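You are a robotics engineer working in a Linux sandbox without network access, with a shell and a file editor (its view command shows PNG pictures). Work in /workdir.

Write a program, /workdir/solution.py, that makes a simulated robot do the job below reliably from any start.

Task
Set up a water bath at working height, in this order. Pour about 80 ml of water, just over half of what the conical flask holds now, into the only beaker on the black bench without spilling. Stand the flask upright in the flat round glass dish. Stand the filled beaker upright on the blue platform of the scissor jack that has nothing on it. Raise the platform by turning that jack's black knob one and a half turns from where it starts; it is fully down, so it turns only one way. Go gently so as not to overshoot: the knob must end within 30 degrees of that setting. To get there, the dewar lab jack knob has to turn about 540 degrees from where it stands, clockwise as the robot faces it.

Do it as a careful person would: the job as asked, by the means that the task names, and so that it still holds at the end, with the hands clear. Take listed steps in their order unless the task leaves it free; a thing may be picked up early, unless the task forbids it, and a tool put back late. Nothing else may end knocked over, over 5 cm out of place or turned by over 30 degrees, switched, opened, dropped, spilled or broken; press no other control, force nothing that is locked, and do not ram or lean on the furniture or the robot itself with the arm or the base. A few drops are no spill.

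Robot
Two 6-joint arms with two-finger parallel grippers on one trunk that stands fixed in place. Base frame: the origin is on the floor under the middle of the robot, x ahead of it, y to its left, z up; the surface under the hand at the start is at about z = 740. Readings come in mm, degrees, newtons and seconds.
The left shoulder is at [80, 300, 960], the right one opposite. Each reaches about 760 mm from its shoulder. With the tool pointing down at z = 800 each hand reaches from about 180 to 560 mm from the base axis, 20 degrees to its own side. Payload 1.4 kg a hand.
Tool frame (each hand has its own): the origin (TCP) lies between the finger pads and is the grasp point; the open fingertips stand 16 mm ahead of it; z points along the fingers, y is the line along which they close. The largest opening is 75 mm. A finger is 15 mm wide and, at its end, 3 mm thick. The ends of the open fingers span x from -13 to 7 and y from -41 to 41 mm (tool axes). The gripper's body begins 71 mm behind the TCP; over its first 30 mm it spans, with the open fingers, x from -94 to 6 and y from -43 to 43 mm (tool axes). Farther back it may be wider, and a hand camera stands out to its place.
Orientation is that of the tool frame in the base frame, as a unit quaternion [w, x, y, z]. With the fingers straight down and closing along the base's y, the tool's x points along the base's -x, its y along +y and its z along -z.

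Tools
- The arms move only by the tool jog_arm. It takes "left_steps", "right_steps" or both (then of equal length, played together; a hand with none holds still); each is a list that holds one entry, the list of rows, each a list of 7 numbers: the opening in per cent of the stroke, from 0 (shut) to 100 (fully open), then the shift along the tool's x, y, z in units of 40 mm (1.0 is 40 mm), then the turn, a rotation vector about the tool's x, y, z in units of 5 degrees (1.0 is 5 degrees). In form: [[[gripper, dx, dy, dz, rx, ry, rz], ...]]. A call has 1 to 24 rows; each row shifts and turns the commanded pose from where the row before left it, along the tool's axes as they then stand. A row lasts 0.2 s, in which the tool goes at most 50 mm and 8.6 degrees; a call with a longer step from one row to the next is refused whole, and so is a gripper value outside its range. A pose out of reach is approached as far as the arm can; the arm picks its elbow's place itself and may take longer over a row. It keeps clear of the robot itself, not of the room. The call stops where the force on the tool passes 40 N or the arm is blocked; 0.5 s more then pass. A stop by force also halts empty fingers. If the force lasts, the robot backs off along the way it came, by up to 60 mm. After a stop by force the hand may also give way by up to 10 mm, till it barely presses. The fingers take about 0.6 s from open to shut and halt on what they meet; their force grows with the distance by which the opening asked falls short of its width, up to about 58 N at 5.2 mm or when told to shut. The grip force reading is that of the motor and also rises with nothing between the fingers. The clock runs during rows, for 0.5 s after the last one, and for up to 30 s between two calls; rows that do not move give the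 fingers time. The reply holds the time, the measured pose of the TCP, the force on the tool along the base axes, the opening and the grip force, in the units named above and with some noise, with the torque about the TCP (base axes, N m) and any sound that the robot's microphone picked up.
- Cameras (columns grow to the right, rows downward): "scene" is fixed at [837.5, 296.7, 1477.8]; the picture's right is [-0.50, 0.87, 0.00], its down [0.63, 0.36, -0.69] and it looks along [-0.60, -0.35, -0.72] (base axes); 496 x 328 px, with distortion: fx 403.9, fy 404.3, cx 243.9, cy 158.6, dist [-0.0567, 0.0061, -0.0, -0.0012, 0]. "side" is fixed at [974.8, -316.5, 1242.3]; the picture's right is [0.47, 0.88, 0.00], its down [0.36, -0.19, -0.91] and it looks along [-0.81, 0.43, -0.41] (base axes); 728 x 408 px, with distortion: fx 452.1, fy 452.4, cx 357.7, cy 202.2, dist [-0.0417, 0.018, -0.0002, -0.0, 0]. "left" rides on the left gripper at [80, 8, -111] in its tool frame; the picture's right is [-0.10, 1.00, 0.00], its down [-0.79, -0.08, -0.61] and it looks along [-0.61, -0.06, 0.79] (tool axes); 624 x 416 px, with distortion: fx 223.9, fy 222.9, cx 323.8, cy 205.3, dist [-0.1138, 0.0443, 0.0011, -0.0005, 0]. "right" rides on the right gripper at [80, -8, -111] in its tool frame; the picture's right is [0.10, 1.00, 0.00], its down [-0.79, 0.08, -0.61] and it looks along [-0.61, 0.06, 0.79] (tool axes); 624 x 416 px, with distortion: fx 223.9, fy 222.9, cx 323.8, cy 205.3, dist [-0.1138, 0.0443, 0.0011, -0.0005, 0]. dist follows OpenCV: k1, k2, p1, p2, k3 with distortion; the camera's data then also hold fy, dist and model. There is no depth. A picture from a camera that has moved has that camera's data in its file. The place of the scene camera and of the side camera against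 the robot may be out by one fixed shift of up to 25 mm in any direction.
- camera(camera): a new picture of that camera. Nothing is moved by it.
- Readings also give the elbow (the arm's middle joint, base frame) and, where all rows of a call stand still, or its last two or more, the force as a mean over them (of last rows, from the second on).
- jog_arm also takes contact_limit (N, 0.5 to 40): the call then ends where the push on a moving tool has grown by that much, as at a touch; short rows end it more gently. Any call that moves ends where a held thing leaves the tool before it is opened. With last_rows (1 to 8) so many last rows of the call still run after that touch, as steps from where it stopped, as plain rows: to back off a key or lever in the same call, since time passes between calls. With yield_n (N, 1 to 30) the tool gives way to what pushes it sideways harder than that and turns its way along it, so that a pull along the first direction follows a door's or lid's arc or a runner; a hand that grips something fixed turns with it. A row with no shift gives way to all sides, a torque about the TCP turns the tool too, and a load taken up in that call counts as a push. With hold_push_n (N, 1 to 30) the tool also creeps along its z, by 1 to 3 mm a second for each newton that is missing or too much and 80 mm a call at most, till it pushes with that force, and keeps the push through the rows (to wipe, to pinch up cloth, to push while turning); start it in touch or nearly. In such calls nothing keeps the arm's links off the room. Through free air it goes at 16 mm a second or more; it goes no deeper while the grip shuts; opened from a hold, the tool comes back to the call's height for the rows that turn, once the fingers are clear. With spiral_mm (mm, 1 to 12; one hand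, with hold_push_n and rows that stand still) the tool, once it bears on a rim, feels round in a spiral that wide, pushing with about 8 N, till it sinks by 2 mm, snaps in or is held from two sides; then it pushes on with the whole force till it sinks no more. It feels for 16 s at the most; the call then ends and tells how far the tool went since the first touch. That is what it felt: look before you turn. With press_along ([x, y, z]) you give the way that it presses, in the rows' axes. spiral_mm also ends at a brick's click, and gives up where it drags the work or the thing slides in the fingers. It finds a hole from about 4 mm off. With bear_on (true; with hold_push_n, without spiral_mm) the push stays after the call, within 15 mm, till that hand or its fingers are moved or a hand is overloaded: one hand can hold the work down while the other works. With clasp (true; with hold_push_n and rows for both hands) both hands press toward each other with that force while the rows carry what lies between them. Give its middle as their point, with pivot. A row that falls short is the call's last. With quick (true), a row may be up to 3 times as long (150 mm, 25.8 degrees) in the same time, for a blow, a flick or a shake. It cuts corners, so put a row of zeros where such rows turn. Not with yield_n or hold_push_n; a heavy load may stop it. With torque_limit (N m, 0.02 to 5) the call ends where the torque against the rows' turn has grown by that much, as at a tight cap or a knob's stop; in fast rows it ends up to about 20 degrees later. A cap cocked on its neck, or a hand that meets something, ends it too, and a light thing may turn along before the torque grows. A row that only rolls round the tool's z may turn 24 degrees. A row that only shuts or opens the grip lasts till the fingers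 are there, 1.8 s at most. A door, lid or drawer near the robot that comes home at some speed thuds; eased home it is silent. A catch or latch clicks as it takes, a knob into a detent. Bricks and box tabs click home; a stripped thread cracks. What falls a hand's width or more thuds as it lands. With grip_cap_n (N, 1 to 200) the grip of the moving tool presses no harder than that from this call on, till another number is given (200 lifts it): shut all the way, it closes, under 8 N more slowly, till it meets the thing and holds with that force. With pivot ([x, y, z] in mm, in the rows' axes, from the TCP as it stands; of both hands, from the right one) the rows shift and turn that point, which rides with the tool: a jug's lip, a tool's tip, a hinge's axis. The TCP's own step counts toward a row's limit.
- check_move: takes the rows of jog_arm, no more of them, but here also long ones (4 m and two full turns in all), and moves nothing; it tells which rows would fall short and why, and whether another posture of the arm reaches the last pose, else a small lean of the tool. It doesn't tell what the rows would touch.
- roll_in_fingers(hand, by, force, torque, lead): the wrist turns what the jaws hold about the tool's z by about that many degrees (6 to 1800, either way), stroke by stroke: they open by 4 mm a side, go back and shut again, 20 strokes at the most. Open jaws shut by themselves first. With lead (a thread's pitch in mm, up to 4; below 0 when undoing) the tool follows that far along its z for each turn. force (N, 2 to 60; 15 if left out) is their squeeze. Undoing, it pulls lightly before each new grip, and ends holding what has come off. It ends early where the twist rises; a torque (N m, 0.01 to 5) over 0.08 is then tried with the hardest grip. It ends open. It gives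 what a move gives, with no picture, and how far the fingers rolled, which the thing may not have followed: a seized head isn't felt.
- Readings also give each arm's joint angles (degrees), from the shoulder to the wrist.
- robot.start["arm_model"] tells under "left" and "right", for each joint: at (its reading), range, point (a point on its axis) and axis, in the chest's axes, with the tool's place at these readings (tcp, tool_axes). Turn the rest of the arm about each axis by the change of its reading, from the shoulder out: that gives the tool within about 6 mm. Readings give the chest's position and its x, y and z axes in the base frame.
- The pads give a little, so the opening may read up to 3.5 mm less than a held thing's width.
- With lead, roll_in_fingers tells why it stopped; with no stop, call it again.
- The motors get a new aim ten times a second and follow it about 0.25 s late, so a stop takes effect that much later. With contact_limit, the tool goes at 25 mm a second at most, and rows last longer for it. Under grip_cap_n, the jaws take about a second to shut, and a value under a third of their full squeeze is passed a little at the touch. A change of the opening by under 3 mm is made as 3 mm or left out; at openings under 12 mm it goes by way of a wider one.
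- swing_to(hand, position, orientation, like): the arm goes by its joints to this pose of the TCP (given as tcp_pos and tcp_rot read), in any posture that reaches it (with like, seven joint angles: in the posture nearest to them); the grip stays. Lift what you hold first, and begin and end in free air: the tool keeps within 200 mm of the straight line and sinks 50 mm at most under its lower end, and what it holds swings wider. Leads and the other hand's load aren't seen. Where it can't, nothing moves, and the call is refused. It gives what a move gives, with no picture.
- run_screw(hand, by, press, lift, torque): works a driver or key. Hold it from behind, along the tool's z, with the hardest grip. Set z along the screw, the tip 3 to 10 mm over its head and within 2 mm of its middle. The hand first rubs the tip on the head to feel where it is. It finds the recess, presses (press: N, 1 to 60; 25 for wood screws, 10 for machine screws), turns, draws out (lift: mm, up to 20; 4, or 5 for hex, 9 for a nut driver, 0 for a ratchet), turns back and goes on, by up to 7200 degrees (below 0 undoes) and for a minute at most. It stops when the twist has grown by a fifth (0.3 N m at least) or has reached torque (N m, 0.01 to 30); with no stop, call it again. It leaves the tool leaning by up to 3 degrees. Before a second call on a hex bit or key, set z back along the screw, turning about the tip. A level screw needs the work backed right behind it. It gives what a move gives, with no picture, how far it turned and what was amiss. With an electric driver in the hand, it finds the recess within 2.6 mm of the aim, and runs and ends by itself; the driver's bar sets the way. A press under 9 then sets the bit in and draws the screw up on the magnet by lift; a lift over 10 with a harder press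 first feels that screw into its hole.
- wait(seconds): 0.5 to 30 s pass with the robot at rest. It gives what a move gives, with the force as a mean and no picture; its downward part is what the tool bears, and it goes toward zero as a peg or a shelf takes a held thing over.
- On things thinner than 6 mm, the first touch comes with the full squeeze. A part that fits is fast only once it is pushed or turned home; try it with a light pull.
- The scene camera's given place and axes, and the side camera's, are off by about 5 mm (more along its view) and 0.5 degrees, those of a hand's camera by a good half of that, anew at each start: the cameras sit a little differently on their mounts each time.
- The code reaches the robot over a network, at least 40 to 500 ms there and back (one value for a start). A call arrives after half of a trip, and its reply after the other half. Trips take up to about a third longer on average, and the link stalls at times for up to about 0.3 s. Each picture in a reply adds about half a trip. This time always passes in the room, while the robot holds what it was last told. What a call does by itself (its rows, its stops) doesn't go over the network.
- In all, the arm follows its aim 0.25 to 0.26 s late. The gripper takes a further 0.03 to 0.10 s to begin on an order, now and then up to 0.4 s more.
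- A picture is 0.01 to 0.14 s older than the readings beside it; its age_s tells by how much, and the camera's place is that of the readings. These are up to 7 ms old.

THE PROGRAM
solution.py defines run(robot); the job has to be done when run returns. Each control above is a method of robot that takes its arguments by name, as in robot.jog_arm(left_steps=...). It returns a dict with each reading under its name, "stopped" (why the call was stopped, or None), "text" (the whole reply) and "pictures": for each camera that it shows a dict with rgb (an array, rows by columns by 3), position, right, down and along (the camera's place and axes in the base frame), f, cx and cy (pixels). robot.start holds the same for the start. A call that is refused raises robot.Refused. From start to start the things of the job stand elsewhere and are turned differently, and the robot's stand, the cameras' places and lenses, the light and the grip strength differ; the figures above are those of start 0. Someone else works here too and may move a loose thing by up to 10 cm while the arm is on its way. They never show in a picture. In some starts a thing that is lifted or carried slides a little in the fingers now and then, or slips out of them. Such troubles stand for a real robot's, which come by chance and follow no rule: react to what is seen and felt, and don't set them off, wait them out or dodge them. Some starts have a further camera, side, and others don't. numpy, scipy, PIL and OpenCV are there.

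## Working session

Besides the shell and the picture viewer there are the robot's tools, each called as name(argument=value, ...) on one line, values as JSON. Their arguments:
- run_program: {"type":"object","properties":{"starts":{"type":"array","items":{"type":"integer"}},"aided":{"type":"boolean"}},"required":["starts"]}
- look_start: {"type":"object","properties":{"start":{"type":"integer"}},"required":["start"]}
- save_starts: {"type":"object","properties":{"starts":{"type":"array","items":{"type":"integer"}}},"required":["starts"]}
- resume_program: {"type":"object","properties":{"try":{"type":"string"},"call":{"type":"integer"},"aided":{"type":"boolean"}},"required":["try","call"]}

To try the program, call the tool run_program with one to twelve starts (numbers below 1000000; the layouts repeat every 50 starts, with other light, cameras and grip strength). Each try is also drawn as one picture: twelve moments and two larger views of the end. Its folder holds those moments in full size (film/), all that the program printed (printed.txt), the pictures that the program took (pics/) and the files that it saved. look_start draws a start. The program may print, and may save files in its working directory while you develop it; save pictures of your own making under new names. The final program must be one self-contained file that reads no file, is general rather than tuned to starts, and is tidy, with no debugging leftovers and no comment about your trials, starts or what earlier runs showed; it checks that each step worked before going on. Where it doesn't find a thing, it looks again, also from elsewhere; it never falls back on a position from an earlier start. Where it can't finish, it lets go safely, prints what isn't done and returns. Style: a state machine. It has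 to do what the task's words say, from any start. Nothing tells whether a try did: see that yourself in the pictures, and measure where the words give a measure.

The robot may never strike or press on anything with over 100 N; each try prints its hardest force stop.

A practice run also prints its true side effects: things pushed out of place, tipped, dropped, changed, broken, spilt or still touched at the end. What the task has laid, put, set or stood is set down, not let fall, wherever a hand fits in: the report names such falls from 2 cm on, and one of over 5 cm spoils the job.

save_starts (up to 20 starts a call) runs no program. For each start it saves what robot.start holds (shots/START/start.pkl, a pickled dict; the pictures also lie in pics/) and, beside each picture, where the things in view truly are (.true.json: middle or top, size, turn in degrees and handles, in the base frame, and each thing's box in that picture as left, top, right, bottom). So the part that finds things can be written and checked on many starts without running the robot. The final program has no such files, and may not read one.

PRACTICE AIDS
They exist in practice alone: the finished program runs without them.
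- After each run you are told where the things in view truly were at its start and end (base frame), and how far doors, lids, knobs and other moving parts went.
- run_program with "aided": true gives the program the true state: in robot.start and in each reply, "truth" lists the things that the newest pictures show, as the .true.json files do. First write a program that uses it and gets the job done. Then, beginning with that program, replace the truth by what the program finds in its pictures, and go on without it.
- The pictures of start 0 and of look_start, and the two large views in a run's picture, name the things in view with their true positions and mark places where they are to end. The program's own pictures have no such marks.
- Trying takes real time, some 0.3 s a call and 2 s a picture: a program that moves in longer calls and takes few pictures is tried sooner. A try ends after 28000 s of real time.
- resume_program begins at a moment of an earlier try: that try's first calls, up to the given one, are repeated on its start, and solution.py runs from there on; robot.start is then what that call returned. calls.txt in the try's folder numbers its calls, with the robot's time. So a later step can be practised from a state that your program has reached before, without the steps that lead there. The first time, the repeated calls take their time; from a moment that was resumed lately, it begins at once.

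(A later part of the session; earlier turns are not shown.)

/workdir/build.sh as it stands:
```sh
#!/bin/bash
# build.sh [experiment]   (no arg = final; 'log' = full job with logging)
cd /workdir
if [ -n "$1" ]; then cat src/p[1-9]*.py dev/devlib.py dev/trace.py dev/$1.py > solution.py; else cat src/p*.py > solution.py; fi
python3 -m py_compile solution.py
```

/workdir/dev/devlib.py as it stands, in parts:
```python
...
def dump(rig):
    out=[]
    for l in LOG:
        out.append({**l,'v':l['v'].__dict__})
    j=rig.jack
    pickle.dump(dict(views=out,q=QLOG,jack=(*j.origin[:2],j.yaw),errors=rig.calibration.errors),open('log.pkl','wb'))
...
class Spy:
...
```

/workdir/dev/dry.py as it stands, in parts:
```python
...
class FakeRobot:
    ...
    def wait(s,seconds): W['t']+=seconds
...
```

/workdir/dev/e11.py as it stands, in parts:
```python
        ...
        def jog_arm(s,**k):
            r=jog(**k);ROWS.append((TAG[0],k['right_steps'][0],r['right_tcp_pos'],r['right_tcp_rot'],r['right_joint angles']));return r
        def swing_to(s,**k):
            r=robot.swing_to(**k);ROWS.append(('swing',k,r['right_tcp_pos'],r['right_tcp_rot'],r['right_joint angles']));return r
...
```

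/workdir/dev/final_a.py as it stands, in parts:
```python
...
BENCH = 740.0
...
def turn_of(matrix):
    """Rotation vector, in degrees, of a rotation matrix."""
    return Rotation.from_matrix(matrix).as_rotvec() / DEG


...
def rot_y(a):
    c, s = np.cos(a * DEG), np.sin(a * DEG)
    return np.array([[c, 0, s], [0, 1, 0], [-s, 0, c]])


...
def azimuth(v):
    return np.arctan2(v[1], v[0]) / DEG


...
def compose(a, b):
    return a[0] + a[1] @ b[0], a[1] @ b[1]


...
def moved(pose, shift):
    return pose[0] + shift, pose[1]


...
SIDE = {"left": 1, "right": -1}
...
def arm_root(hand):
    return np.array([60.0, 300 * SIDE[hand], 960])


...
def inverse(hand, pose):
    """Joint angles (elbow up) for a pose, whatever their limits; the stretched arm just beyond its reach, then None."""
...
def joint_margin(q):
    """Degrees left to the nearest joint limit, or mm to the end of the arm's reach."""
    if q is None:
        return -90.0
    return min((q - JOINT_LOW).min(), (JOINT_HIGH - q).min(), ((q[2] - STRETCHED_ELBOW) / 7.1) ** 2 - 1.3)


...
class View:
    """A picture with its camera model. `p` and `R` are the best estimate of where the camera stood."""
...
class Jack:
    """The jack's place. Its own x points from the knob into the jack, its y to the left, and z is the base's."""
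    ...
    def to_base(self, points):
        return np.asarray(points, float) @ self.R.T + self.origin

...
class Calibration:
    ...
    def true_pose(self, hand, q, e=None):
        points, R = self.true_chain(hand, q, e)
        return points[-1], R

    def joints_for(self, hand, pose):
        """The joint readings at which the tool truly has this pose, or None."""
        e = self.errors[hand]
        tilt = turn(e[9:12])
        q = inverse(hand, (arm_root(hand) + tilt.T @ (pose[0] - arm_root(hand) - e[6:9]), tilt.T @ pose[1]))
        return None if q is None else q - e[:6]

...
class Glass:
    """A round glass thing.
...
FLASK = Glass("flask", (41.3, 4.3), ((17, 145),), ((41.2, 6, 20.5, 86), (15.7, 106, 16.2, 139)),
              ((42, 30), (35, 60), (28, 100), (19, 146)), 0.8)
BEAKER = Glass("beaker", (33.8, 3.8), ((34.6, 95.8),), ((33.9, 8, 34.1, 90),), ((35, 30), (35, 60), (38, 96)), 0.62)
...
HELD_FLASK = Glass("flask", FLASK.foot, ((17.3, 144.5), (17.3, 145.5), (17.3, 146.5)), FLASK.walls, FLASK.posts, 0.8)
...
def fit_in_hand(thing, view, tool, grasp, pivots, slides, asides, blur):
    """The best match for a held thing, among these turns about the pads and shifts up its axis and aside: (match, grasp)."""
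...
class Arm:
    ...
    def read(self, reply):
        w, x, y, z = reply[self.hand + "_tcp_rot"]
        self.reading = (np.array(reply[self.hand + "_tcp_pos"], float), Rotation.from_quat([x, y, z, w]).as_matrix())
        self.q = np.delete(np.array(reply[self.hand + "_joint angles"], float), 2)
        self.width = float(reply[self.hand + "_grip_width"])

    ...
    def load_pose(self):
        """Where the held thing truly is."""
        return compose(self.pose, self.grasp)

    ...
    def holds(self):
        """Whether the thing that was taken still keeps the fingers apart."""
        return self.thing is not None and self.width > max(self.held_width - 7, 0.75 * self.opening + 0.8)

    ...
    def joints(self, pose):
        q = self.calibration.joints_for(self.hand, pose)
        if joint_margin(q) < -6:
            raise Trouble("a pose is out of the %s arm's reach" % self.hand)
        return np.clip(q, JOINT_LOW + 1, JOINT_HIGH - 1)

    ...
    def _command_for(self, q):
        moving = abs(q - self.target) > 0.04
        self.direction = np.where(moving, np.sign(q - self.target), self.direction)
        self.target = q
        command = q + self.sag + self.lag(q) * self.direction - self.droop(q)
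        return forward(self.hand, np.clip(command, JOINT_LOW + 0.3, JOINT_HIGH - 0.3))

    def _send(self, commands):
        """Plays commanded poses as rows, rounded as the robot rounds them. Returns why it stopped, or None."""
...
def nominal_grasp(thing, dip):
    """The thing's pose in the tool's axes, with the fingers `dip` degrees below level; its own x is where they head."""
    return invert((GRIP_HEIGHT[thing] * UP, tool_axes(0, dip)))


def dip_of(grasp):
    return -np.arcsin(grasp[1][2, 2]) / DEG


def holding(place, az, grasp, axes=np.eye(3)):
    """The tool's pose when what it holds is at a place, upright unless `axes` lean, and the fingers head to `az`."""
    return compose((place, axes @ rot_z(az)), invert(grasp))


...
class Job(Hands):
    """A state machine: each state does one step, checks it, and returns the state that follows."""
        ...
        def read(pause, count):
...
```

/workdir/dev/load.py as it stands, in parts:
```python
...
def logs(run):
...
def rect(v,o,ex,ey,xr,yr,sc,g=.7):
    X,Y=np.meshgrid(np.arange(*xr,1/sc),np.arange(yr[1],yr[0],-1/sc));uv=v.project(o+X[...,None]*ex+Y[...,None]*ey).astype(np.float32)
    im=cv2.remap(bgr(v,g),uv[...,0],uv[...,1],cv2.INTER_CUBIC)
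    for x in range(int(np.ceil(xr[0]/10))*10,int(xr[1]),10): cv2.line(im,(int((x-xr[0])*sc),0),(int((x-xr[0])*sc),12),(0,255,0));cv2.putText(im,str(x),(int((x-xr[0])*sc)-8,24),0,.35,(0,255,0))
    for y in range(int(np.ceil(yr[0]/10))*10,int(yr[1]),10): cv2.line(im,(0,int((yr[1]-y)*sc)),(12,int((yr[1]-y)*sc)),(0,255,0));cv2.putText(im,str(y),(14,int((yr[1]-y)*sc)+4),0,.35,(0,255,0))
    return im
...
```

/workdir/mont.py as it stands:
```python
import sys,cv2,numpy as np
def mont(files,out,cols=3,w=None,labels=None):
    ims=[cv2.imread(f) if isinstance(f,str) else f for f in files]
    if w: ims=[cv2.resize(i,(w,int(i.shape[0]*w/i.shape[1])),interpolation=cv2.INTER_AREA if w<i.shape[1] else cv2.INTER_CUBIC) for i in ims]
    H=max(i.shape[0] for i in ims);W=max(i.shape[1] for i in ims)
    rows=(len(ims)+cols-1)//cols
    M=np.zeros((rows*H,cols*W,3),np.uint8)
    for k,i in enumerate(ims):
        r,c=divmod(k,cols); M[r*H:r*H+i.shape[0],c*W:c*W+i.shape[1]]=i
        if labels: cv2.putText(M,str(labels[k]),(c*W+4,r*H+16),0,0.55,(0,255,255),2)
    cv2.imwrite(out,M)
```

View /workdir/v/a.png

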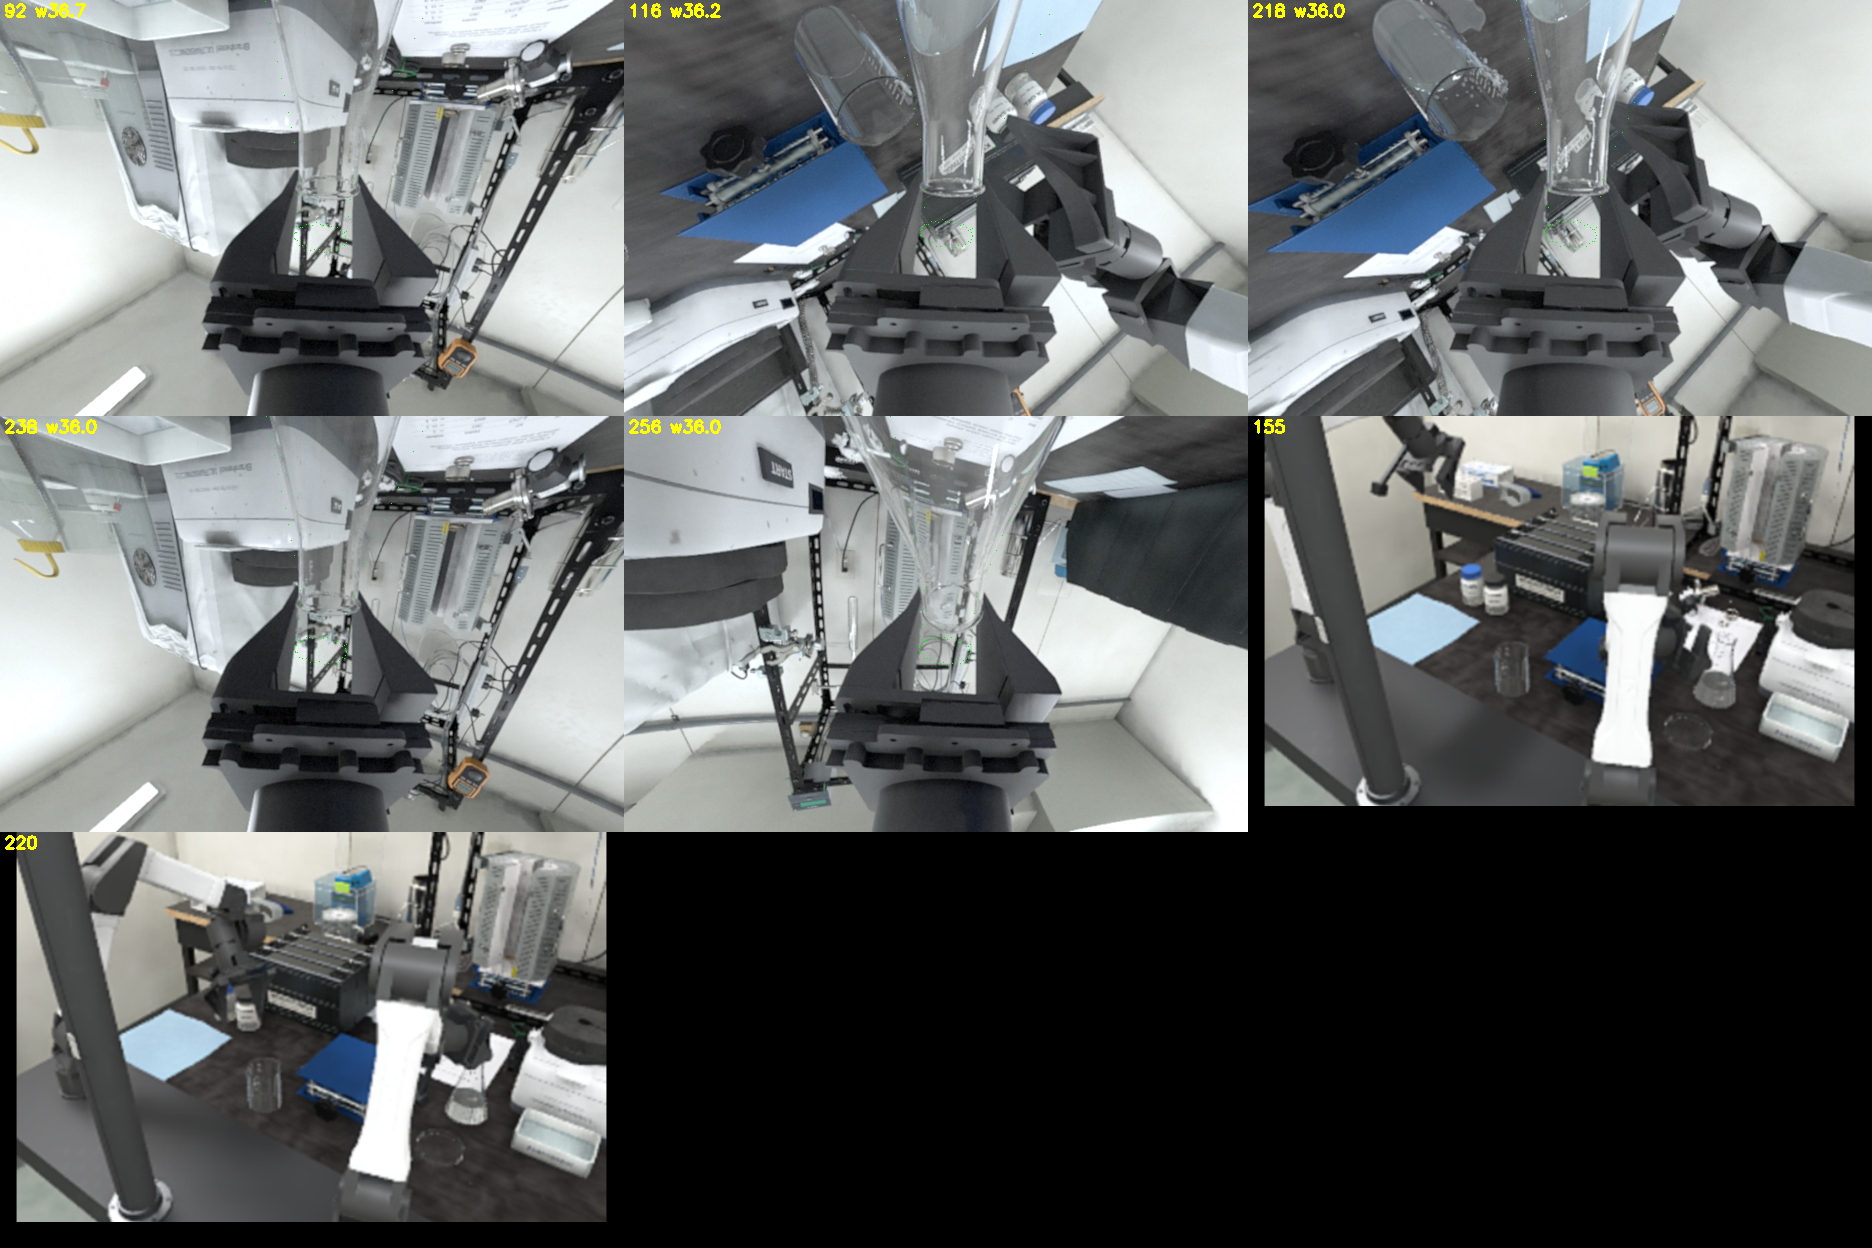

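```bash
cd /workdir && cat > dev/holds.py <<'E'
exec(open('/workdir/dev/load.py').read())
NAME=sys.argv[2] if len(sys.argv)>2 else 'conical flask'
EP=[]
for d in sorted(glob.glob('runs/*/log.pkl')):
    n=int(d.split('/')[1][:3])
    if n<int(sys.argv[1]): continue
    try: D=pickle.load(open(d,'rb'))
    except Exception as e: continue
    if not isinstance(D,dict) or not D['q']: continue
    for h in SIDE:
        ep=None;prev=None
        for r in [r for r in D['q'] if r['hand']==h]:
            big=r['width']>55
            if r['grasp'] is None or big!=(NAME!='conical flask') and ep is None: ep=None;prev=r;continue
            T=[t for t in r['truth'] or [] if t['name']==NAME]
            if ep is None:
                ep=dict(run=d[5:8]+d[14:].split('/')[0],t=r['t'],dip=dip_of(r['grasp']),w0=prev['width'],rows=[],off=None);EP.append(ep)
            if T:
                c=np.array(T[0]['centre'])
                if ep['off'] is None: ep['off']=c-compose(r['pose'],r['grasp'])[0]-r['pose'][1]@r['grasp'][1][:,2]*(72.4 if NAME=='conical flask' else 47.4);ep['d0']=np.linalg.norm(c-ep['off']-r['pose'][0])
                ep['rows'].append((r['t'],r['width'],np.linalg.norm(c-ep['off']-r['pose'][0])-ep['d0'],r['tag'],bool(r['stopped']),r['gf']))
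            else: ep['rows'].append((r['t'],r['width'],np.nan,r['tag'],bool(r['stopped']),r['gf']))
pickle.dump(EP,open('/tmp/ep.pkl','wb'))
calm=[]
for e in EP:
    R=[r for r in e['rows'] if r[1]>e['w0']-8 and 'touch_down' not in r[3] and 'seat' not in r[3] and 'let_go' not in r[3]]
    if not R: continue
    s=np.array([r[2] for r in R]);w=np.array([r[1] for r in R])
    if np.isnan(s).all(): continue
    if np.nanmax(s)>17:
        k=int(np.nanargmax(s>15));print('SLID',e['run'],int(e['t']),'dip %.0f w0 %.1f'%(e['dip'],e['w0']),'at',int(R[k][0]),R[k][3][-18:],'slide',s[max(k-1,0):k+2].round(0),'w',w[max(k-2,0):k+3],'last %.0f'%s[-1],len(R)-k)
    else: calm.append((round(float((w-e['w0']).max()),1),round(float(np.diff(np.r_[e['w0'],w]).max()),1),round(float(w.min()-e['w0']),1),e['run'],int(e['t']),round(e['dip']),e['w0'],round(float(np.nanmax(s)))))
for lo,hi in ((0,30),(30,90)):
    c=[x for x in calm if lo<x[5]<=hi];print('calm dip',lo,hi,len(c),'w0',np.percentile([x[6] for x in c],[0,10,50,90,100]) if c else '');[print('  ',x) for x in sorted(c,reverse=True)[:7]]
E
python3 dev/holds.py 33
```

```text
SLID 033112 240 dip 54 w0 34.8 at 243 stand_flask/take slide [ 0. 26. 26.] w [34.8 36.3 36.3 36.3] last 26 3
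SLID 043145 236 dip 55 w0 34.7 at 246 /aim_at_dish/carry slide [ 1. 26. 26.] w [34.7 34.7 36.  36.  36. ] last 26 7
SLID 043147 198 dip 15 w0 34.7 at 201 pour/take slide [ 0. 34. 34.] w [34.7 36.3 36.3 36.3] last 34 3
SLID 045154 233 dip 55 w0 34.3 at 235 stand_flask/take slide [ 0. 21. 21.] w [34.3 35.9 35.9 35.9] last 20 3
SLID 046162 236 dip 55 w0 34.9 at 238 stand_flask/take slide [ 0. 28. 28.] w [34.9 35.9 35.9 35.9] last 28 3
SLID 046163 372 dip 55 w0 34.5 at 374 stand_flask/take slide [ 0. 22. 22.] w [34.5 36.2 36.2 36.2] last 22 3
SLID 055177 309 dip 55 w0 35.1 at 316 /aim_at_dish/carry slide [ 1. 33. 33.] w [35.1 35.1 36.1 36.1 36.1] last 31 17
SLID 057176 135 dip 15 w0 35.8 at 137 pour/take slide [ 0. 31. 33.] w [35.8 38.  36.8 36.8] last 27 74
SLID 057180 131 dip 15 w0 36.0 at 133 pour/take slide [ 0. 23. 23.] w [36.  37.1 37.1 37.1] last 20 73
SLID 059239 89 dip 15 w0 35.8 at 91 pour/take slide [ 0. 35. 35.] w [35.8 36.7 36.7 36.7] last 26 74
calm dip 0 30 113 w0 [34.8 35.  35.6 36.  36.6]
   (0.4, 0.4, 0.0, '035118', 98, 15, 35.6, 2)
   (0.0, 0.3, -0.3, '041139', 87, 15, 36.0, 4)
   (0.0, 0.2, -0.2, '057183', 153, 16, 35.6, 3)
   (0.0, 0.1, -0.1, '041140', 819, 15, 36.1, 2)
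   (0.0, 0.1, -0.1, '041140', 380, 15, 35.3, 3)
   (0.0, 0.1, -0.2, '043140', 84, 15, 35.5, 2)
   (0.0, 0.0, 0.0, '057185', 141, 15, 35.1, 1)
calm dip 30 90 103 w0 [33.2 34.3 34.8 35.8 38. ]
   (0.2, 0.2, 0.0, '045152', 245, 55, 34.2, 4)
   (0.0, 0.2, -0.4, '054173', 465, 55, 34.7, 2)
   (0.0, 0.0, 0.0, '059239', 411, 54, 34.6, 2)
   (0.0, 0.0, 0.0, '057183', 358, 55, 35.2, 4)
   (0.0, 0.0, 0.0, '057182', 309, 55, 34.4, 3)
   (0.0, 0.0, 0.0, '057181', 297, 55, 34.5, 5)
   (0.0, 0.0, 0.0, '057180', 326, 55, 34.6, 3)
```

```bash
cd /workdir; python3 - <<'E'
exec(open('/workdir/dev/load.py').read())
from collections import defaultdict
L=defaultdict(list)
for d in sorted(glob.glob('runs/*/log.pkl')):
    n=int(d.split('/')[1][:3])
    if n<33 or n in(47,48,49,50,51,52,53): continue
    try: D=pickle.load(open(d,'rb'))
    except Exception as e: continue
    if isinstance(D,dict) and D['q']: s=int(d.split('start')[1].split('/')[0]);L[s%50].append((s,D['errors']['right'][3:6].round(1).tolist(),D['errors']['left'][3:6].round(1).tolist()))
k=0
for l,v in sorted(L.items()):
    u={x[0]:x for x in v}
    if len(u)>1 and (k<5 or l==39): print(l,list(u.values()));k+=1
A=np.array([x[1]+x[2] for v in L.values() for x in {y[0]:y for y in v}.values()]);print(len(A),A.std(0),np.sort(A[:,0])[-6:],np.sort(A[:,3])[-6:])
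D=pickle.load(open('runs/059_start239/log.pkl','rb'));r=[r for r in D['q'] if r['t']<116][-1]
print(repr(D['jack']),{k:v.round(4).tolist() for k,v in D['errors'].items()},r['grasp'],r['mass'])
E
```

```text
0 [(100, [-0.2, 0.8, 1.5], [-3.2, -1.5, -1.2]), (150, [-0.0, 0.7, 1.8], [-3.0, -1.6, -1.1])]
1 [(101, [1.0, -1.2, -1.9], [-4.0, 0.9, -3.4]), (151, [1.0, -1.2, -2.1], [-4.0, 1.0, -2.9])]
3 [(103, [0.2, -0.3, 0.8], [-3.2, 1.0, 0.7]), (153, [0.4, -0.4, 1.0], [-2.2, 1.0, 0.1])]
4 [(104, [-1.0, -0.3, -3.2], [-2.6, -4.7, 2.5]), (154, [-0.9, -0.2, -3.0], [-2.8, -4.8, 2.5])]
6 [(106, [-1.3, -0.7, 2.2], [-1.9, 1.9, 2.0]), (156, [-1.1, -0.8, 2.3], [-2.0, 1.9, 2.2])]
39 [(139, [5.6, -0.2, -2.9], [-0.4, -1.2, -0.7]), (239, [5.5, -0.2, -2.8], [-1.6, -1.0, -0.3])]
81 [2.08 1.33 1.7  2.32 1.48 2.26] [3.  3.  3.  3.8 5.5 5.6] [3.2 3.2 3.2 3.2 3.9 4. ]
(np.float64(467.93183647864475), np.float64(-59.18856499749121), np.float64(-0.9924742256414657)) {'left': [0.5862, 0.593, 0.6083, -1.6083, -1.0468, -0.2988, -9.4703, -0.6452, 3.7853, 0.7084, -0.2128, -0.1181, -4.796, 3.5074, -0.2735, 0.1429, 0.0249, -0.1801], 'right': [-1.0571, 0.6871, 0.6412, 5.5033, -0.2319, -2.7533, 9.4567, 0.6499, -1.6926, -0.4135, -0.4352, -0.1861, -4.5264, -0.3979, -2.3134, -0.0059, 0.0297, -0.0308]} (array([111.02,   0.  ,  33.72]), array([[-0.26,  0.  , -0.96],
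       [ 0.  ,  1.  ,  0.  ],
       [ 0.96,  0.  , -0.26]])) 0.26
```

```bash
cd /workdir && cat > dev/e16.py <<'E'

def run(robot):
    job=JOB[0]=Job(Spy(robot))
    c=job.calibration;c.jack=Jack(467.93,-59.19,-0.99);c.errors={k:np.array(v) for k,v in {'left': [0.5862, 0.593, 0.6083, -1.6083, -1.0468, -0.2988, -9.4703, -0.6452, 3.7853, 0.7084, -0.2128, -0.1181, -4.796, 3.5074, -0.2735, 0.1429, 0.0249, -0.1801], 'right': [-1.0571, 0.6871, 0.6412, 5.5033, -0.2319, -2.7533, 9.4567, 0.6499, -1.6926, -0.4135, -0.4352, -0.1861, -4.5264, -0.3979, -2.3134, -0.0059, 0.0297, -0.0308]}.items()};c.add=lambda v,s:None
    job.ceiling=None;job.places={BEAKER:np.array([317.,77,740])}
    robot.jog_arm(left_steps=[[[100,0,0,-0.6,0,0,0]]*8])
    a=job.arms['right'];a.opening=0.;a.thing=FLASK;a.mass=.26;a.held_width=a.width
    a.grasp=nominal_grasp(FLASK,15.3);a.grasp=moved(a.grasp,-33*a.grasp[1][:,2])
    def line(tag,stop):
        cq=inverse('right',a.command);t=c.true_pose('right',a.q);e=c.errors['right']
        print(tag,'BLOCKED' if stop else 'ok     ','ang %.1f pos %.0f'%(np.linalg.norm(turn_of(a.command[1].T@t[1])),np.linalg.norm(a.command[0]-t[0])),(t[0]-a.command[0]).round(0),'tq',(a.q+e[:6]-cq).round(1))
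    def swing(q):
        a.command=a._command_for(q);x,y,z,w=Rotation.from_matrix(a.command[1]).as_quat()
        r=robot.swing_to(hand='right',position=a.command[0].tolist(),orientation=[w,x,y,z],like=np.insert(q,2,0).tolist());a.read(r);return r['stopped']
    def probe(tag,q):
        s=swing(q)
        if s: print(tag,'swing stopped',s[:60]);return
        r=robot.wait(seconds=1);a.read(r)
        if r['stopped']: print('wait stopped')
        keep=(a.command,a.q);s=a._send([a.command]*3);now=(a.command,a.q);a.command,a.q=keep;line(tag,s);a.command,a.q=now
    q0=a.q.copy();a.target=q0
    base=a.pose
    az=azimuth(a.load_pose[1][:,0])
    P=[('same',moved(base,[0,0,8])),('up60',moved(base,[0,0,60])),('up120',moved(base,[0,0,120]))]
    for tag,p in P: probe(tag,a.joints(p))
    for (x,y,z) in ((330,-60,1000),(450,-150,1000),(560,-200,1000)):
        b=azimuth(np.array([x,y,0])-arm_root('right'))
        for daz in (0,35,-35):
            for dip in (0,-12):
                p=holding(np.array([x,y,z-150.]),b+daz,a.grasp);p=(p[0],p[1]@rot_y(dip))
                q=c.joints_for('right',p)
                if joint_margin(q)>4: probe('%d daz%d dip%d'%(x,daz,dip),q)
E
./build.sh e16
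```

```text
(no output)
```

resume_program(try="059_start239", call=82, aided=true)

```text
start 239: the program ran to its end; ended at 202 s after 64 calls; force stops 0; side effects: flask is still touched; picture: runs/063_start239/film.png
truly, at the start (base frame, mm): conical flask middle [527.0, -269.0, 812.0], turned -59.0 degrees; lab beaker middle [328.0, 82.0, 787.0], turned 160.0 degrees; petri dish middle [407.0, -271.0, 747.0], turned 83.0 degrees; dewar lab jack top top [480.0, -50.0, 796.0], turned -90.0 degrees; dewar lab jack knob middle [383.0, -50.0, 768.0], turned to -0.0 degrees (shut 0.0, open 5040.0); lid middle [540.0, 310.0, 829.0], turned -90.0 degrees; lid middle [540.0, 390.0, 829.0], turned -90.0 degrees; silica sand jar middle [540.0, 310.0, 786.0], turned -90.0 degrees; wiping cloth middle [357.0, 428.0, 741.0], its own corners [[234.0, 554.0, 741.0], [230.0, 315.0, 741.0], [471.0, 308.0, 741.0], [476.0, 547.0, 741.0]], 100% lying open; silica gel jar middle [540.0, 390.0, 786.0], turned -90.0 degrees; soapy water tray middle [528.0, -450.0, 761.0], turned -90.0 degrees; front organiser lid middle [647.0, 227.0, 896.0], turned to -0.0 degrees (shut 0.0, open 100.0); dewar lab jack thrust collar middle [390.0, -50.0, 768.0], slid to -0.0 (shut -2.0, open 70.0); dewar lab jack upper inner arm middle [448.0, -50.0, 779.0], turned to -0.0 degrees (shut -2.0, open 62.0); dewar lab jack platform middle [480.0, -50.0, 793.0], slid to -0.0 (shut 0.0, open 126.0); dewar lab jack lower inner arm middle [436.0, -50.0, 764.0], turned to -0.0 degrees (shut -2.0, open 62.0)
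truly, at the end (base frame, mm): conical flask middle [589.0, -200.0, 921.0], turned -66.0 degrees; lab beaker middle [328.0, 82.0, 787.0], turned 160.0 degrees; petri dish middle [407.0, -271.0, 747.0], turned 83.0 degrees; dewar lab jack top top [480.0, -50.0, 796.0], turned -90.0 degrees; dewar lab jack knob middle [383.0, -50.0, 768.0], turned to -0.0 degrees (shut 0.0, open 5040.0); lid middle [540.0, 310.0, 829.0], turned -90.0 degrees; silica sand jar middle [540.0, 310.0, 786.0], turned -90.0 degrees; dewar lab jack platform middle [480.0, -50.0, 793.0], slid to -0.0 (shut 0.0, open 126.0); dewar lab jack upper outer arm middle [512.0, -50.0, 779.0], turned to -0.0 degrees (shut -2.0, open 62.0); front organiser lid middle [647.0, 227.0, 896.0], turned to -0.0 degrees (shut 0.0, open 100.0); lid middle [540.0, 390.0, 829.0], turned -90.0 degrees; ultrasonic cleaner start key middle [704.0, -343.0, 815.0], slid to -0.0 (shut 0.0, open 2.0); dewar lab jack lower outer arm middle [524.0, -50.0, 764.0], turned to -0.0 degrees (shut -2.0, open 62.0); dewar lab jack upper inner arm middle [448.0, -50.0, 779.0], turned to -0.0 degrees (shut -2.0, open 62.0); silica gel jar middle [540.0, 390.0, 786.0], turned -90.0 degrees; slit foam collar middle [715.0, -436.0, 907.0]
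truly, parts that move: dewar lab jack knob turns from 0 (shut) to 5040 (open) degrees: -0 at the start, -0 to -0 on the way, -0 at the end; front organiser lid turns from 0 (shut) to 100 (open) degrees: -0 at the start, -0 to -0 on the way, -0 at the end; dewar lab jack thrust collar slides from -2 (shut) to 70 (open) mm: -0 at the start, -0 to -0 on the way, -0 at the end; dewar lab jack upper inner arm turns from -2 (shut) to 62 (open) degrees: -0 at the start, -0 to -0 on the way, -0 at the end; dewar lab jack platform slides from 0 (shut) to 126 (open) mm: -0 at the start, -0 to -0 on the way, -0 at the end; dewar lab jack lower inner arm turns from -2 (shut) to 62 (open) degrees: -0 at the start, -0 to -0 on the way, -0 at the end; dewar lab jack upper outer arm turns from -2 (shut) to 62 (open) degrees: -0 at the start, -0 to -0 on the way, -0 at the end; dewar lab jack lower outer arm turns from -2 (shut) to 62 (open) degrees: -0 at the start, -0 to -0 on the way, -0 at the end
same ok      ang 15.3 pos 77 [  7. -33. -70.] tq [-1.1  2.6  2.   8.6  0.6 -4.2]
up60 ok      ang 14.2 pos 70 [  9. -28. -64.] tq [-1.   2.   1.9  8.1  0.9 -4.2]
up120 ok      ang 14.5 pos 70 [ 10. -24. -65.] tq [-1.   2.3  1.8  8.2  0.9 -4.2]
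330 daz0 dip0 ok      ang 12.9 pos 61 [  5. -16. -59.] tq [-1.   1.7  1.   9.7  0.  -2.8]
330 daz0 dip-12 BLOCKED ang 13.0 pos 61 [ 11. -12. -59.] tq [-1.2  1.2  0.9 10.2 -0.2 -2.9]
330 daz35 dip0 ok      ang 8.1 pos 42 [ -0. -12. -40.] tq [-0.8  0.8  2.   7.1  0.4 -2.5]
330 daz35 dip-12 ok      ang 8.6 pos 40 [  9.  -8. -38.] tq [-0.9  1.   1.   8.6  0.6 -2.7]
330 daz-35 dip0 ok      ang 14.7 pos 56 [  5. -23. -51.] tq [-1.3  1.7  2.1  8.6 -1.5 -2.6]
330 daz-35 dip-12 ok      ang 13.2 pos 43 [ 11. -15. -39.] tq [-1.3  0.9  1.2  8.6 -0.9 -2.6]
450 daz0 dip0 ok      ang 12.7 pos 66 [ -3. -13. -64.] tq [-0.9  1.9  2.1  8.6 -0.4 -2.7]
450 daz0 dip-12 BLOCKED ang 12.6 pos 60 [  5. -12. -58.] tq [-1.2  1.   1.1 10.3 -0.4 -2.6]
450 daz35 dip0 ok      ang 8.7 pos 46 [ -4. -11. -45.] tq [-1.   1.3  2.3  7.   0.5 -2.3]
450 daz35 dip-12 ok      ang 8.6 pos 41 [  5.  -9. -40.] tq [-0.9  0.9  0.9  9.3  0.5 -3.1]
450 daz-35 dip0 ok      ang 14.0 pos 55 [ -2. -19. -51.] tq [-1.2  1.9  1.9  8.1 -1.2 -2.6]
450 daz-35 dip-12 ok      ang 13.4 pos 45 [  5. -15. -42.] tq [-1.2  1.2  1.   9.  -0.7 -2.6]
560 daz0 dip0 ok      ang 11.4 pos 59 [ -6. -16. -57.] tq [-1.2  1.   2.2  8.1 -0.3 -2.7]
560 daz0 dip-12 ok      ang 12.3 pos 60 [  4. -14. -59.] tq [-1.4  1.2  1.  10.1 -0.7 -2.6]
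560 daz35 dip0 ok      ang 9.4 pos 50 [ -6. -11. -48.] tq [-1.   1.2  2.1  7.9  0.6 -2.5]
560 daz35 dip-12 ok      ang 9.0 pos 44 [  4. -10. -43.] tq [-0.9  1.   0.8  9.3  0.4 -2.7]
560 daz-35 dip0 ok      ang 14.3 pos 62 [ -4. -17. -59.] tq [-1.1  2.4  2.2  7.5 -1.  -3. ]
560 daz-35 dip-12 ok      ang 12.9 pos 46 [  3. -15. -44.] tq [-1.2  1.1  1.1  8.9 -0.8 -2.5]
```

```bash
cd /workdir; python3 dev/holds.py 54 'lab beaker' | head -24; cat > dev/slidecache.py <<'E'
exec(open('/workdir/dev/load.py').read())
os.system('python3 dev/holds.py 33 >/dev/null')
EP=pickle.load(open('/tmp/ep.pkl','rb'));OUT=[]
for d in sorted(glob.glob('runs/*/log.pkl')):
    run=d.split('/')[1];n=int(run[:3]);key=run[:3]+run[9:]
    eps=[e for e in EP if e['run']==key and e['dip']<32]
    if n<36 or not eps: continue
    D=pickle.load(open(d,'rb'))
    for l in D['views']:
        if l['thing']!='flask' or dip_of(l['grasp'])>32 or l['width']<30: continue
        e=[e for e in eps if e['t']<=l['t']+1]
        if not e: continue
        rows=[r for r in e[-1]['rows'] if r[0]<=l['t']+.5 and not np.isnan(r[2])]
        if not rows: continue
        OUT.append(dict(key=key,t=l['t'],tag=l['tag'],v=l['v'],pose=l['pose'],grasp=nominal_grasp(FLASK,e[-1]['dip']),slide=rows[-1][2],width=l['width']))
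pickle.dump(OUT,open('dev/slideviews.pkl','wb'));print(len(OUT),sum(o['slide']>15 for o in OUT))
E
python3 dev/slidecache.py; ls -la dev/slideviews.pkl
```

```text
SLID 054168 650 dip 34 w0 70.1 at 653 stand_beaker/take slide [ 0. 29. 29.] w [70.1 71.2 71.2 71.2] last 29 3
SLID 054173 111 dip 35 w0 69.2 at 114 arrange/take slide [ 0. 22. 21.] w [69.2 69.9 69.9 69.9] last 21 3
SLID 057181 377 dip 35 w0 69.4 at 382 /stand/lower/carry slide [  1.  52. 102.] w [69.4 69.4 69.9 65.8 65.8] last 102 3
calm dip 0 30 0 w0 
calm dip 30 90 35 w0 [67.3  67.5  69.2  69.92 71.8 ]
   (0.0, 0.0, 0.0, '059239', 499, 35, 69.6, 4)
   (0.0, 0.0, 0.0, '057185', 503, 35, 69.3, 2)
   (0.0, 0.0, 0.0, '057185', 94, 35, 69.3, 1)
   (0.0, 0.0, 0.0, '057183', 460, 35, 70.0, 3)
   (0.0, 0.0, 0.0, '057183', 98, 35, 70.4, 2)
   (0.0, 0.0, 0.0, '057182', 392, 35, 67.5, 5)
   (0.0, 0.0, 0.0, '057182', 92, 35, 67.3, 2)
599 16
-rw-r--r-- 1 agent agent 247179804 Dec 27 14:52 dev/slideviews.pkl
```

```bash
cd /workdir && cat > dev/slidetest.py <<'E'
exec(open('/workdir/dev/load.py').read())
O=pickle.load(open('dev/slideviews.pkl','rb'))
RING=Glass("flask",None,((17.3,144.5),(17.3,146)),(),FLASK.posts,.8)
NECK=Glass("flask",None,((17.3,144.5),(17.3,146)),((15.7,106,16.2,139),),FLASK.posts,.8)
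shapes=dict(held=HELD_FLASK,ring=RING,neck=NECK)
res=[]
for o in O:
    v=View.__new__(View);v.__dict__.update(o['v']);v.rgb=cv2.imdecode(v.rgb,1);v.free=np.unpackbits(v.free).reshape(v.rgb.shape[:2])>0;v.layers={}
    r={}
    for n,s in shapes.items():
        r[n]=[fit_in_hand(s,v,o['pose'],o['grasp'],(-3,0,3),sl,(-1,0,1),1.2)[0] for sl in (np.arange(-6,8,1.5),np.arange(-36,-11,1.5),np.arange(-36,-19,1.5))]
    res.append((o['key'],o['t'],o['tag'],o['slide'],r,o['width']))
pickle.dump(res,open('/tmp/sl.pkl','wb'))
E
time python3 dev/slidetest.py; python3 - <<'E'
import pickle,numpy as np
res=pickle.load(open('/tmp/sl.pkl','rb'))
np.set_printoptions(precision=2,suppress=True,linewidth=170)
res=[r for r in res if 'check_grip' in r[2] or 'lower' in r[2]]
for n in ('held','ring','neck'):
    for j in (1,2):
        S=np.array([r[4][n][j]-r[4][n][0] for r in res if r[3]>15]);N=np.array([r[4][n][j]-r[4][n][0] for r in res if r[3]<8])
        print(n,j,'slid',np.sort(S),'\n   calm top',np.sort(N)[-10:],len(N))
for r in res:
    if r[3]>15: print(r[0],r[1],r[2][-20:],round(r[3]),{k:np.round(v,2).tolist() for k,v in r[4].items()})
for r in sorted([r for r in res if r[3]<8],key=lambda r:r[4]['held'][0]-r[4]['held'][2])[:8]: print('calm',r[0],r[1],r[2][-20:],round(r[3]),{k:np.round(v,2).tolist() for k,v in r[4].items()})
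E
```

```text
held 1 slid [-0.14 -0.1  -0.06  0.04  0.06  0.07  0.1   0.13  0.18  0.19  0.19  0.22  0.22] 
   calm top [-0.1  -0.1  -0.09 -0.09 -0.07 -0.07 -0.07 -0.05 -0.04 -0.03] 277
held 2 slid [-0.14 -0.1  -0.09  0.02  0.06  0.07  0.1   0.13  0.18  0.19  0.19  0.22  0.22] 
   calm top [-0.17 -0.17 -0.17 -0.16 -0.16 -0.15 -0.13 -0.13 -0.11 -0.1 ] 277
ring 1 slid [-0.2  -0.08  0.05  0.13  0.16  0.19  0.2   0.23  0.23  0.24  0.24  0.28  0.41] 
   calm top [-0.17 -0.17 -0.17 -0.16 -0.15 -0.12 -0.11 -0.09 -0.08 -0.08] 277
ring 2 slid [-0.2  -0.08  0.05  0.13  0.13  0.19  0.2   0.23  0.23  0.24  0.24  0.28  0.41] 
   calm top [-0.26 -0.26 -0.26 -0.25 -0.25 -0.23 -0.21 -0.15 -0.12 -0.09] 277
neck 1 slid [-0.04  0.08  0.09  0.19  0.21  0.24  0.28  0.28  0.29  0.3   0.31  0.33  0.49] 
   calm top [-0.04 -0.04 -0.01 -0.01 -0.01  0.01  0.02  0.04  0.07  0.12] 277
neck 2 slid [-0.04  0.08  0.09  0.18  0.19  0.24  0.28  0.28  0.29  0.3   0.31  0.33  0.49] 
   calm top [-0.05 -0.04 -0.04 -0.04 -0.01 -0.01  0.01  0.04  0.07  0.12] 277
043147 202.5 pour/take/check_grip 34 {'held': [0.06, 0.28, 0.28], 'ring': [-0.0, 0.24, 0.24], 'neck': [0.04, 0.33, 0.33]}
057176 138.6 pour/take/check_grip 33 {'held': [0.37, 0.23, 0.23], 'ring': [0.52, 0.33, 0.33], 'neck': [0.46, 0.42, 0.42]}
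057176 160.9 pour/check_grip 32 {'held': [0.2, 0.3, 0.3], 'ring': [0.22, 0.45, 0.45], 'neck': [0.17, 0.46, 0.46]}
057176 279.4 ask_back/stand/lower 32 {'held': [0.28, 0.18, 0.18], 'ring': [0.39, 0.31, 0.31], 'neck': [0.28, 0.35, 0.35]}
057176 296.2 ask_back/stand/lower 28 {'held': [-0.0, 0.18, 0.18], 'ring': [-0.06, 0.13, 0.13], 'neck': [0.0, 0.24, 0.24]}
057180 134.2 pour/take/check_grip 23 {'held': [0.11, 0.24, 0.24], 'ring': [-0.01, 0.27, 0.27], 'neck': [-0.0, 0.33, 0.33]}
057180 157.4 pour/check_grip 22 {'held': [0.29, 0.36, 0.36], 'ring': [0.33, 0.56, 0.56], 'neck': [0.28, 0.56, 0.56]}
057180 271.3 ask_back/stand/lower 20 {'held': [0.05, 0.27, 0.27], 'ring': [0.01, 0.24, 0.24], 'neck': [0.0, 0.28, 0.28]}
057180 287.6 ask_back/stand/lower 20 {'held': [0.24, 0.28, 0.25], 'ring': [0.1, 0.26, 0.23], 'neck': [0.12, 0.33, 0.3]}
059239 92.8 pour/take/check_grip 35 {'held': [0.01, 0.19, 0.19], 'ring': [-0.0, 0.2, 0.2], 'neck': [-0.0, 0.31, 0.31]}
059239 116.9 pour/check_grip 37 {'held': [0.16, 0.35, 0.35], 'ring': [0.15, 0.56, 0.56], 'neck': [0.11, 0.6, 0.6]}
059239 238.0 ask_back/stand/lower 31 {'held': [0.09, 0.14, 0.14], 'ring': [0.07, 0.2, 0.2], 'neck': [0.12, 0.31, 0.31]}
059239 256.5 ask_back/stand/lower 27 {'held': [0.18, 0.12, 0.09], 'ring': [0.12, 0.16, 0.16], 'neck': [0.09, 0.18, 0.18]}
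calm 039128 260.5 ask_back/stand/lower -2 {'held': [0.2, 0.16, 0.1], 'ring': [0.22, -0.01, -0.08], 'neck': [0.33, 0.19, 0.11]}
calm 039119 306.1 ask_back/stand/lower 0 {'held': [0.31, 0.23, 0.2], 'ring': [0.36, 0.1, 0.08], 'neck': [0.39, 0.29, 0.22]}
calm 044107 211.2 ask_back/stand/lower -1 {'held': [0.37, 0.24, 0.24], 'ring': [0.46, 0.16, 0.15], 'neck': [0.35, 0.22, 0.22]}
calm 054170 282.8 ask_back/stand/lower 0 {'held': [0.23, 0.2, 0.1], 'ring': [0.28, -0.01, -0.14], 'neck': [0.23, 0.1, 0.05]}
calm 054173 258.4 pour/take/check_grip 1 {'held': [0.37, 0.28, 0.22], 'ring': [0.41, 0.17, 0.13], 'neck': [0.37, 0.31, 0.27]}
calm 045153 197.7 ask_back/stand/lower 0 {'held': [0.34, 0.19, 0.19], 'ring': [0.42, 0.11, 0.08], 'neck': [0.36, 0.19, 0.19]}
calm 045109 98.5 pour/take/check_grip 1 {'held': [0.28, 0.16, 0.11], 'ring': [0.24, 0.02, -0.02], 'neck': [0.18, 0.17, 0.17]}
calm 046158 154.2 pour/take/check_grip 2 {'held': [0.31, 0.19, 0.14], 'ring': [0.25, 0.08, 0.02], 'neck': [0.26, 0.18, 0.12]}
real	0m30.994s
user	0m28.208s
sys	0m2.636s
```

```bash
cd /workdir && rm dev/slideviews.pkl; python3 - <<'E'
exec(open('/workdir/dev/load.py').read())
D=logs('059_start239');J=D['jack']
V=[l['v'] for l in D['views'] if l['t']<62]
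ims=[]
for v in [V[0],V[3],V[7],V[10]]:
    ims.append(rect(v,J.to_base([0,0,BENCH]),-J.R[:,1],J.R[:,0],(-450,450),(-260,340),0.9))
for im in ims:
    im[:26]=0;im[:,:40]=0
    for x in range(-400,401,100): cv2.putText(im,'y%d'%-x,(int((x+450)*.9)-14,16),0,.45,(0,255,0));cv2.line(im,(int((x+450)*.9),20),(int((x+450)*.9),540),(0,120,0))
    for y in range(-200,301,100): cv2.putText(im,str(y),(2,int((340-y)*.9)+4),0,.45,(0,255,0));cv2.line(im,(40,int((340-y)*.9)),(810,int((340-y)*.9)),(0,120,0))
mont(ims,'v/a.png',cols=2)
E
```

```text
(no output)
```

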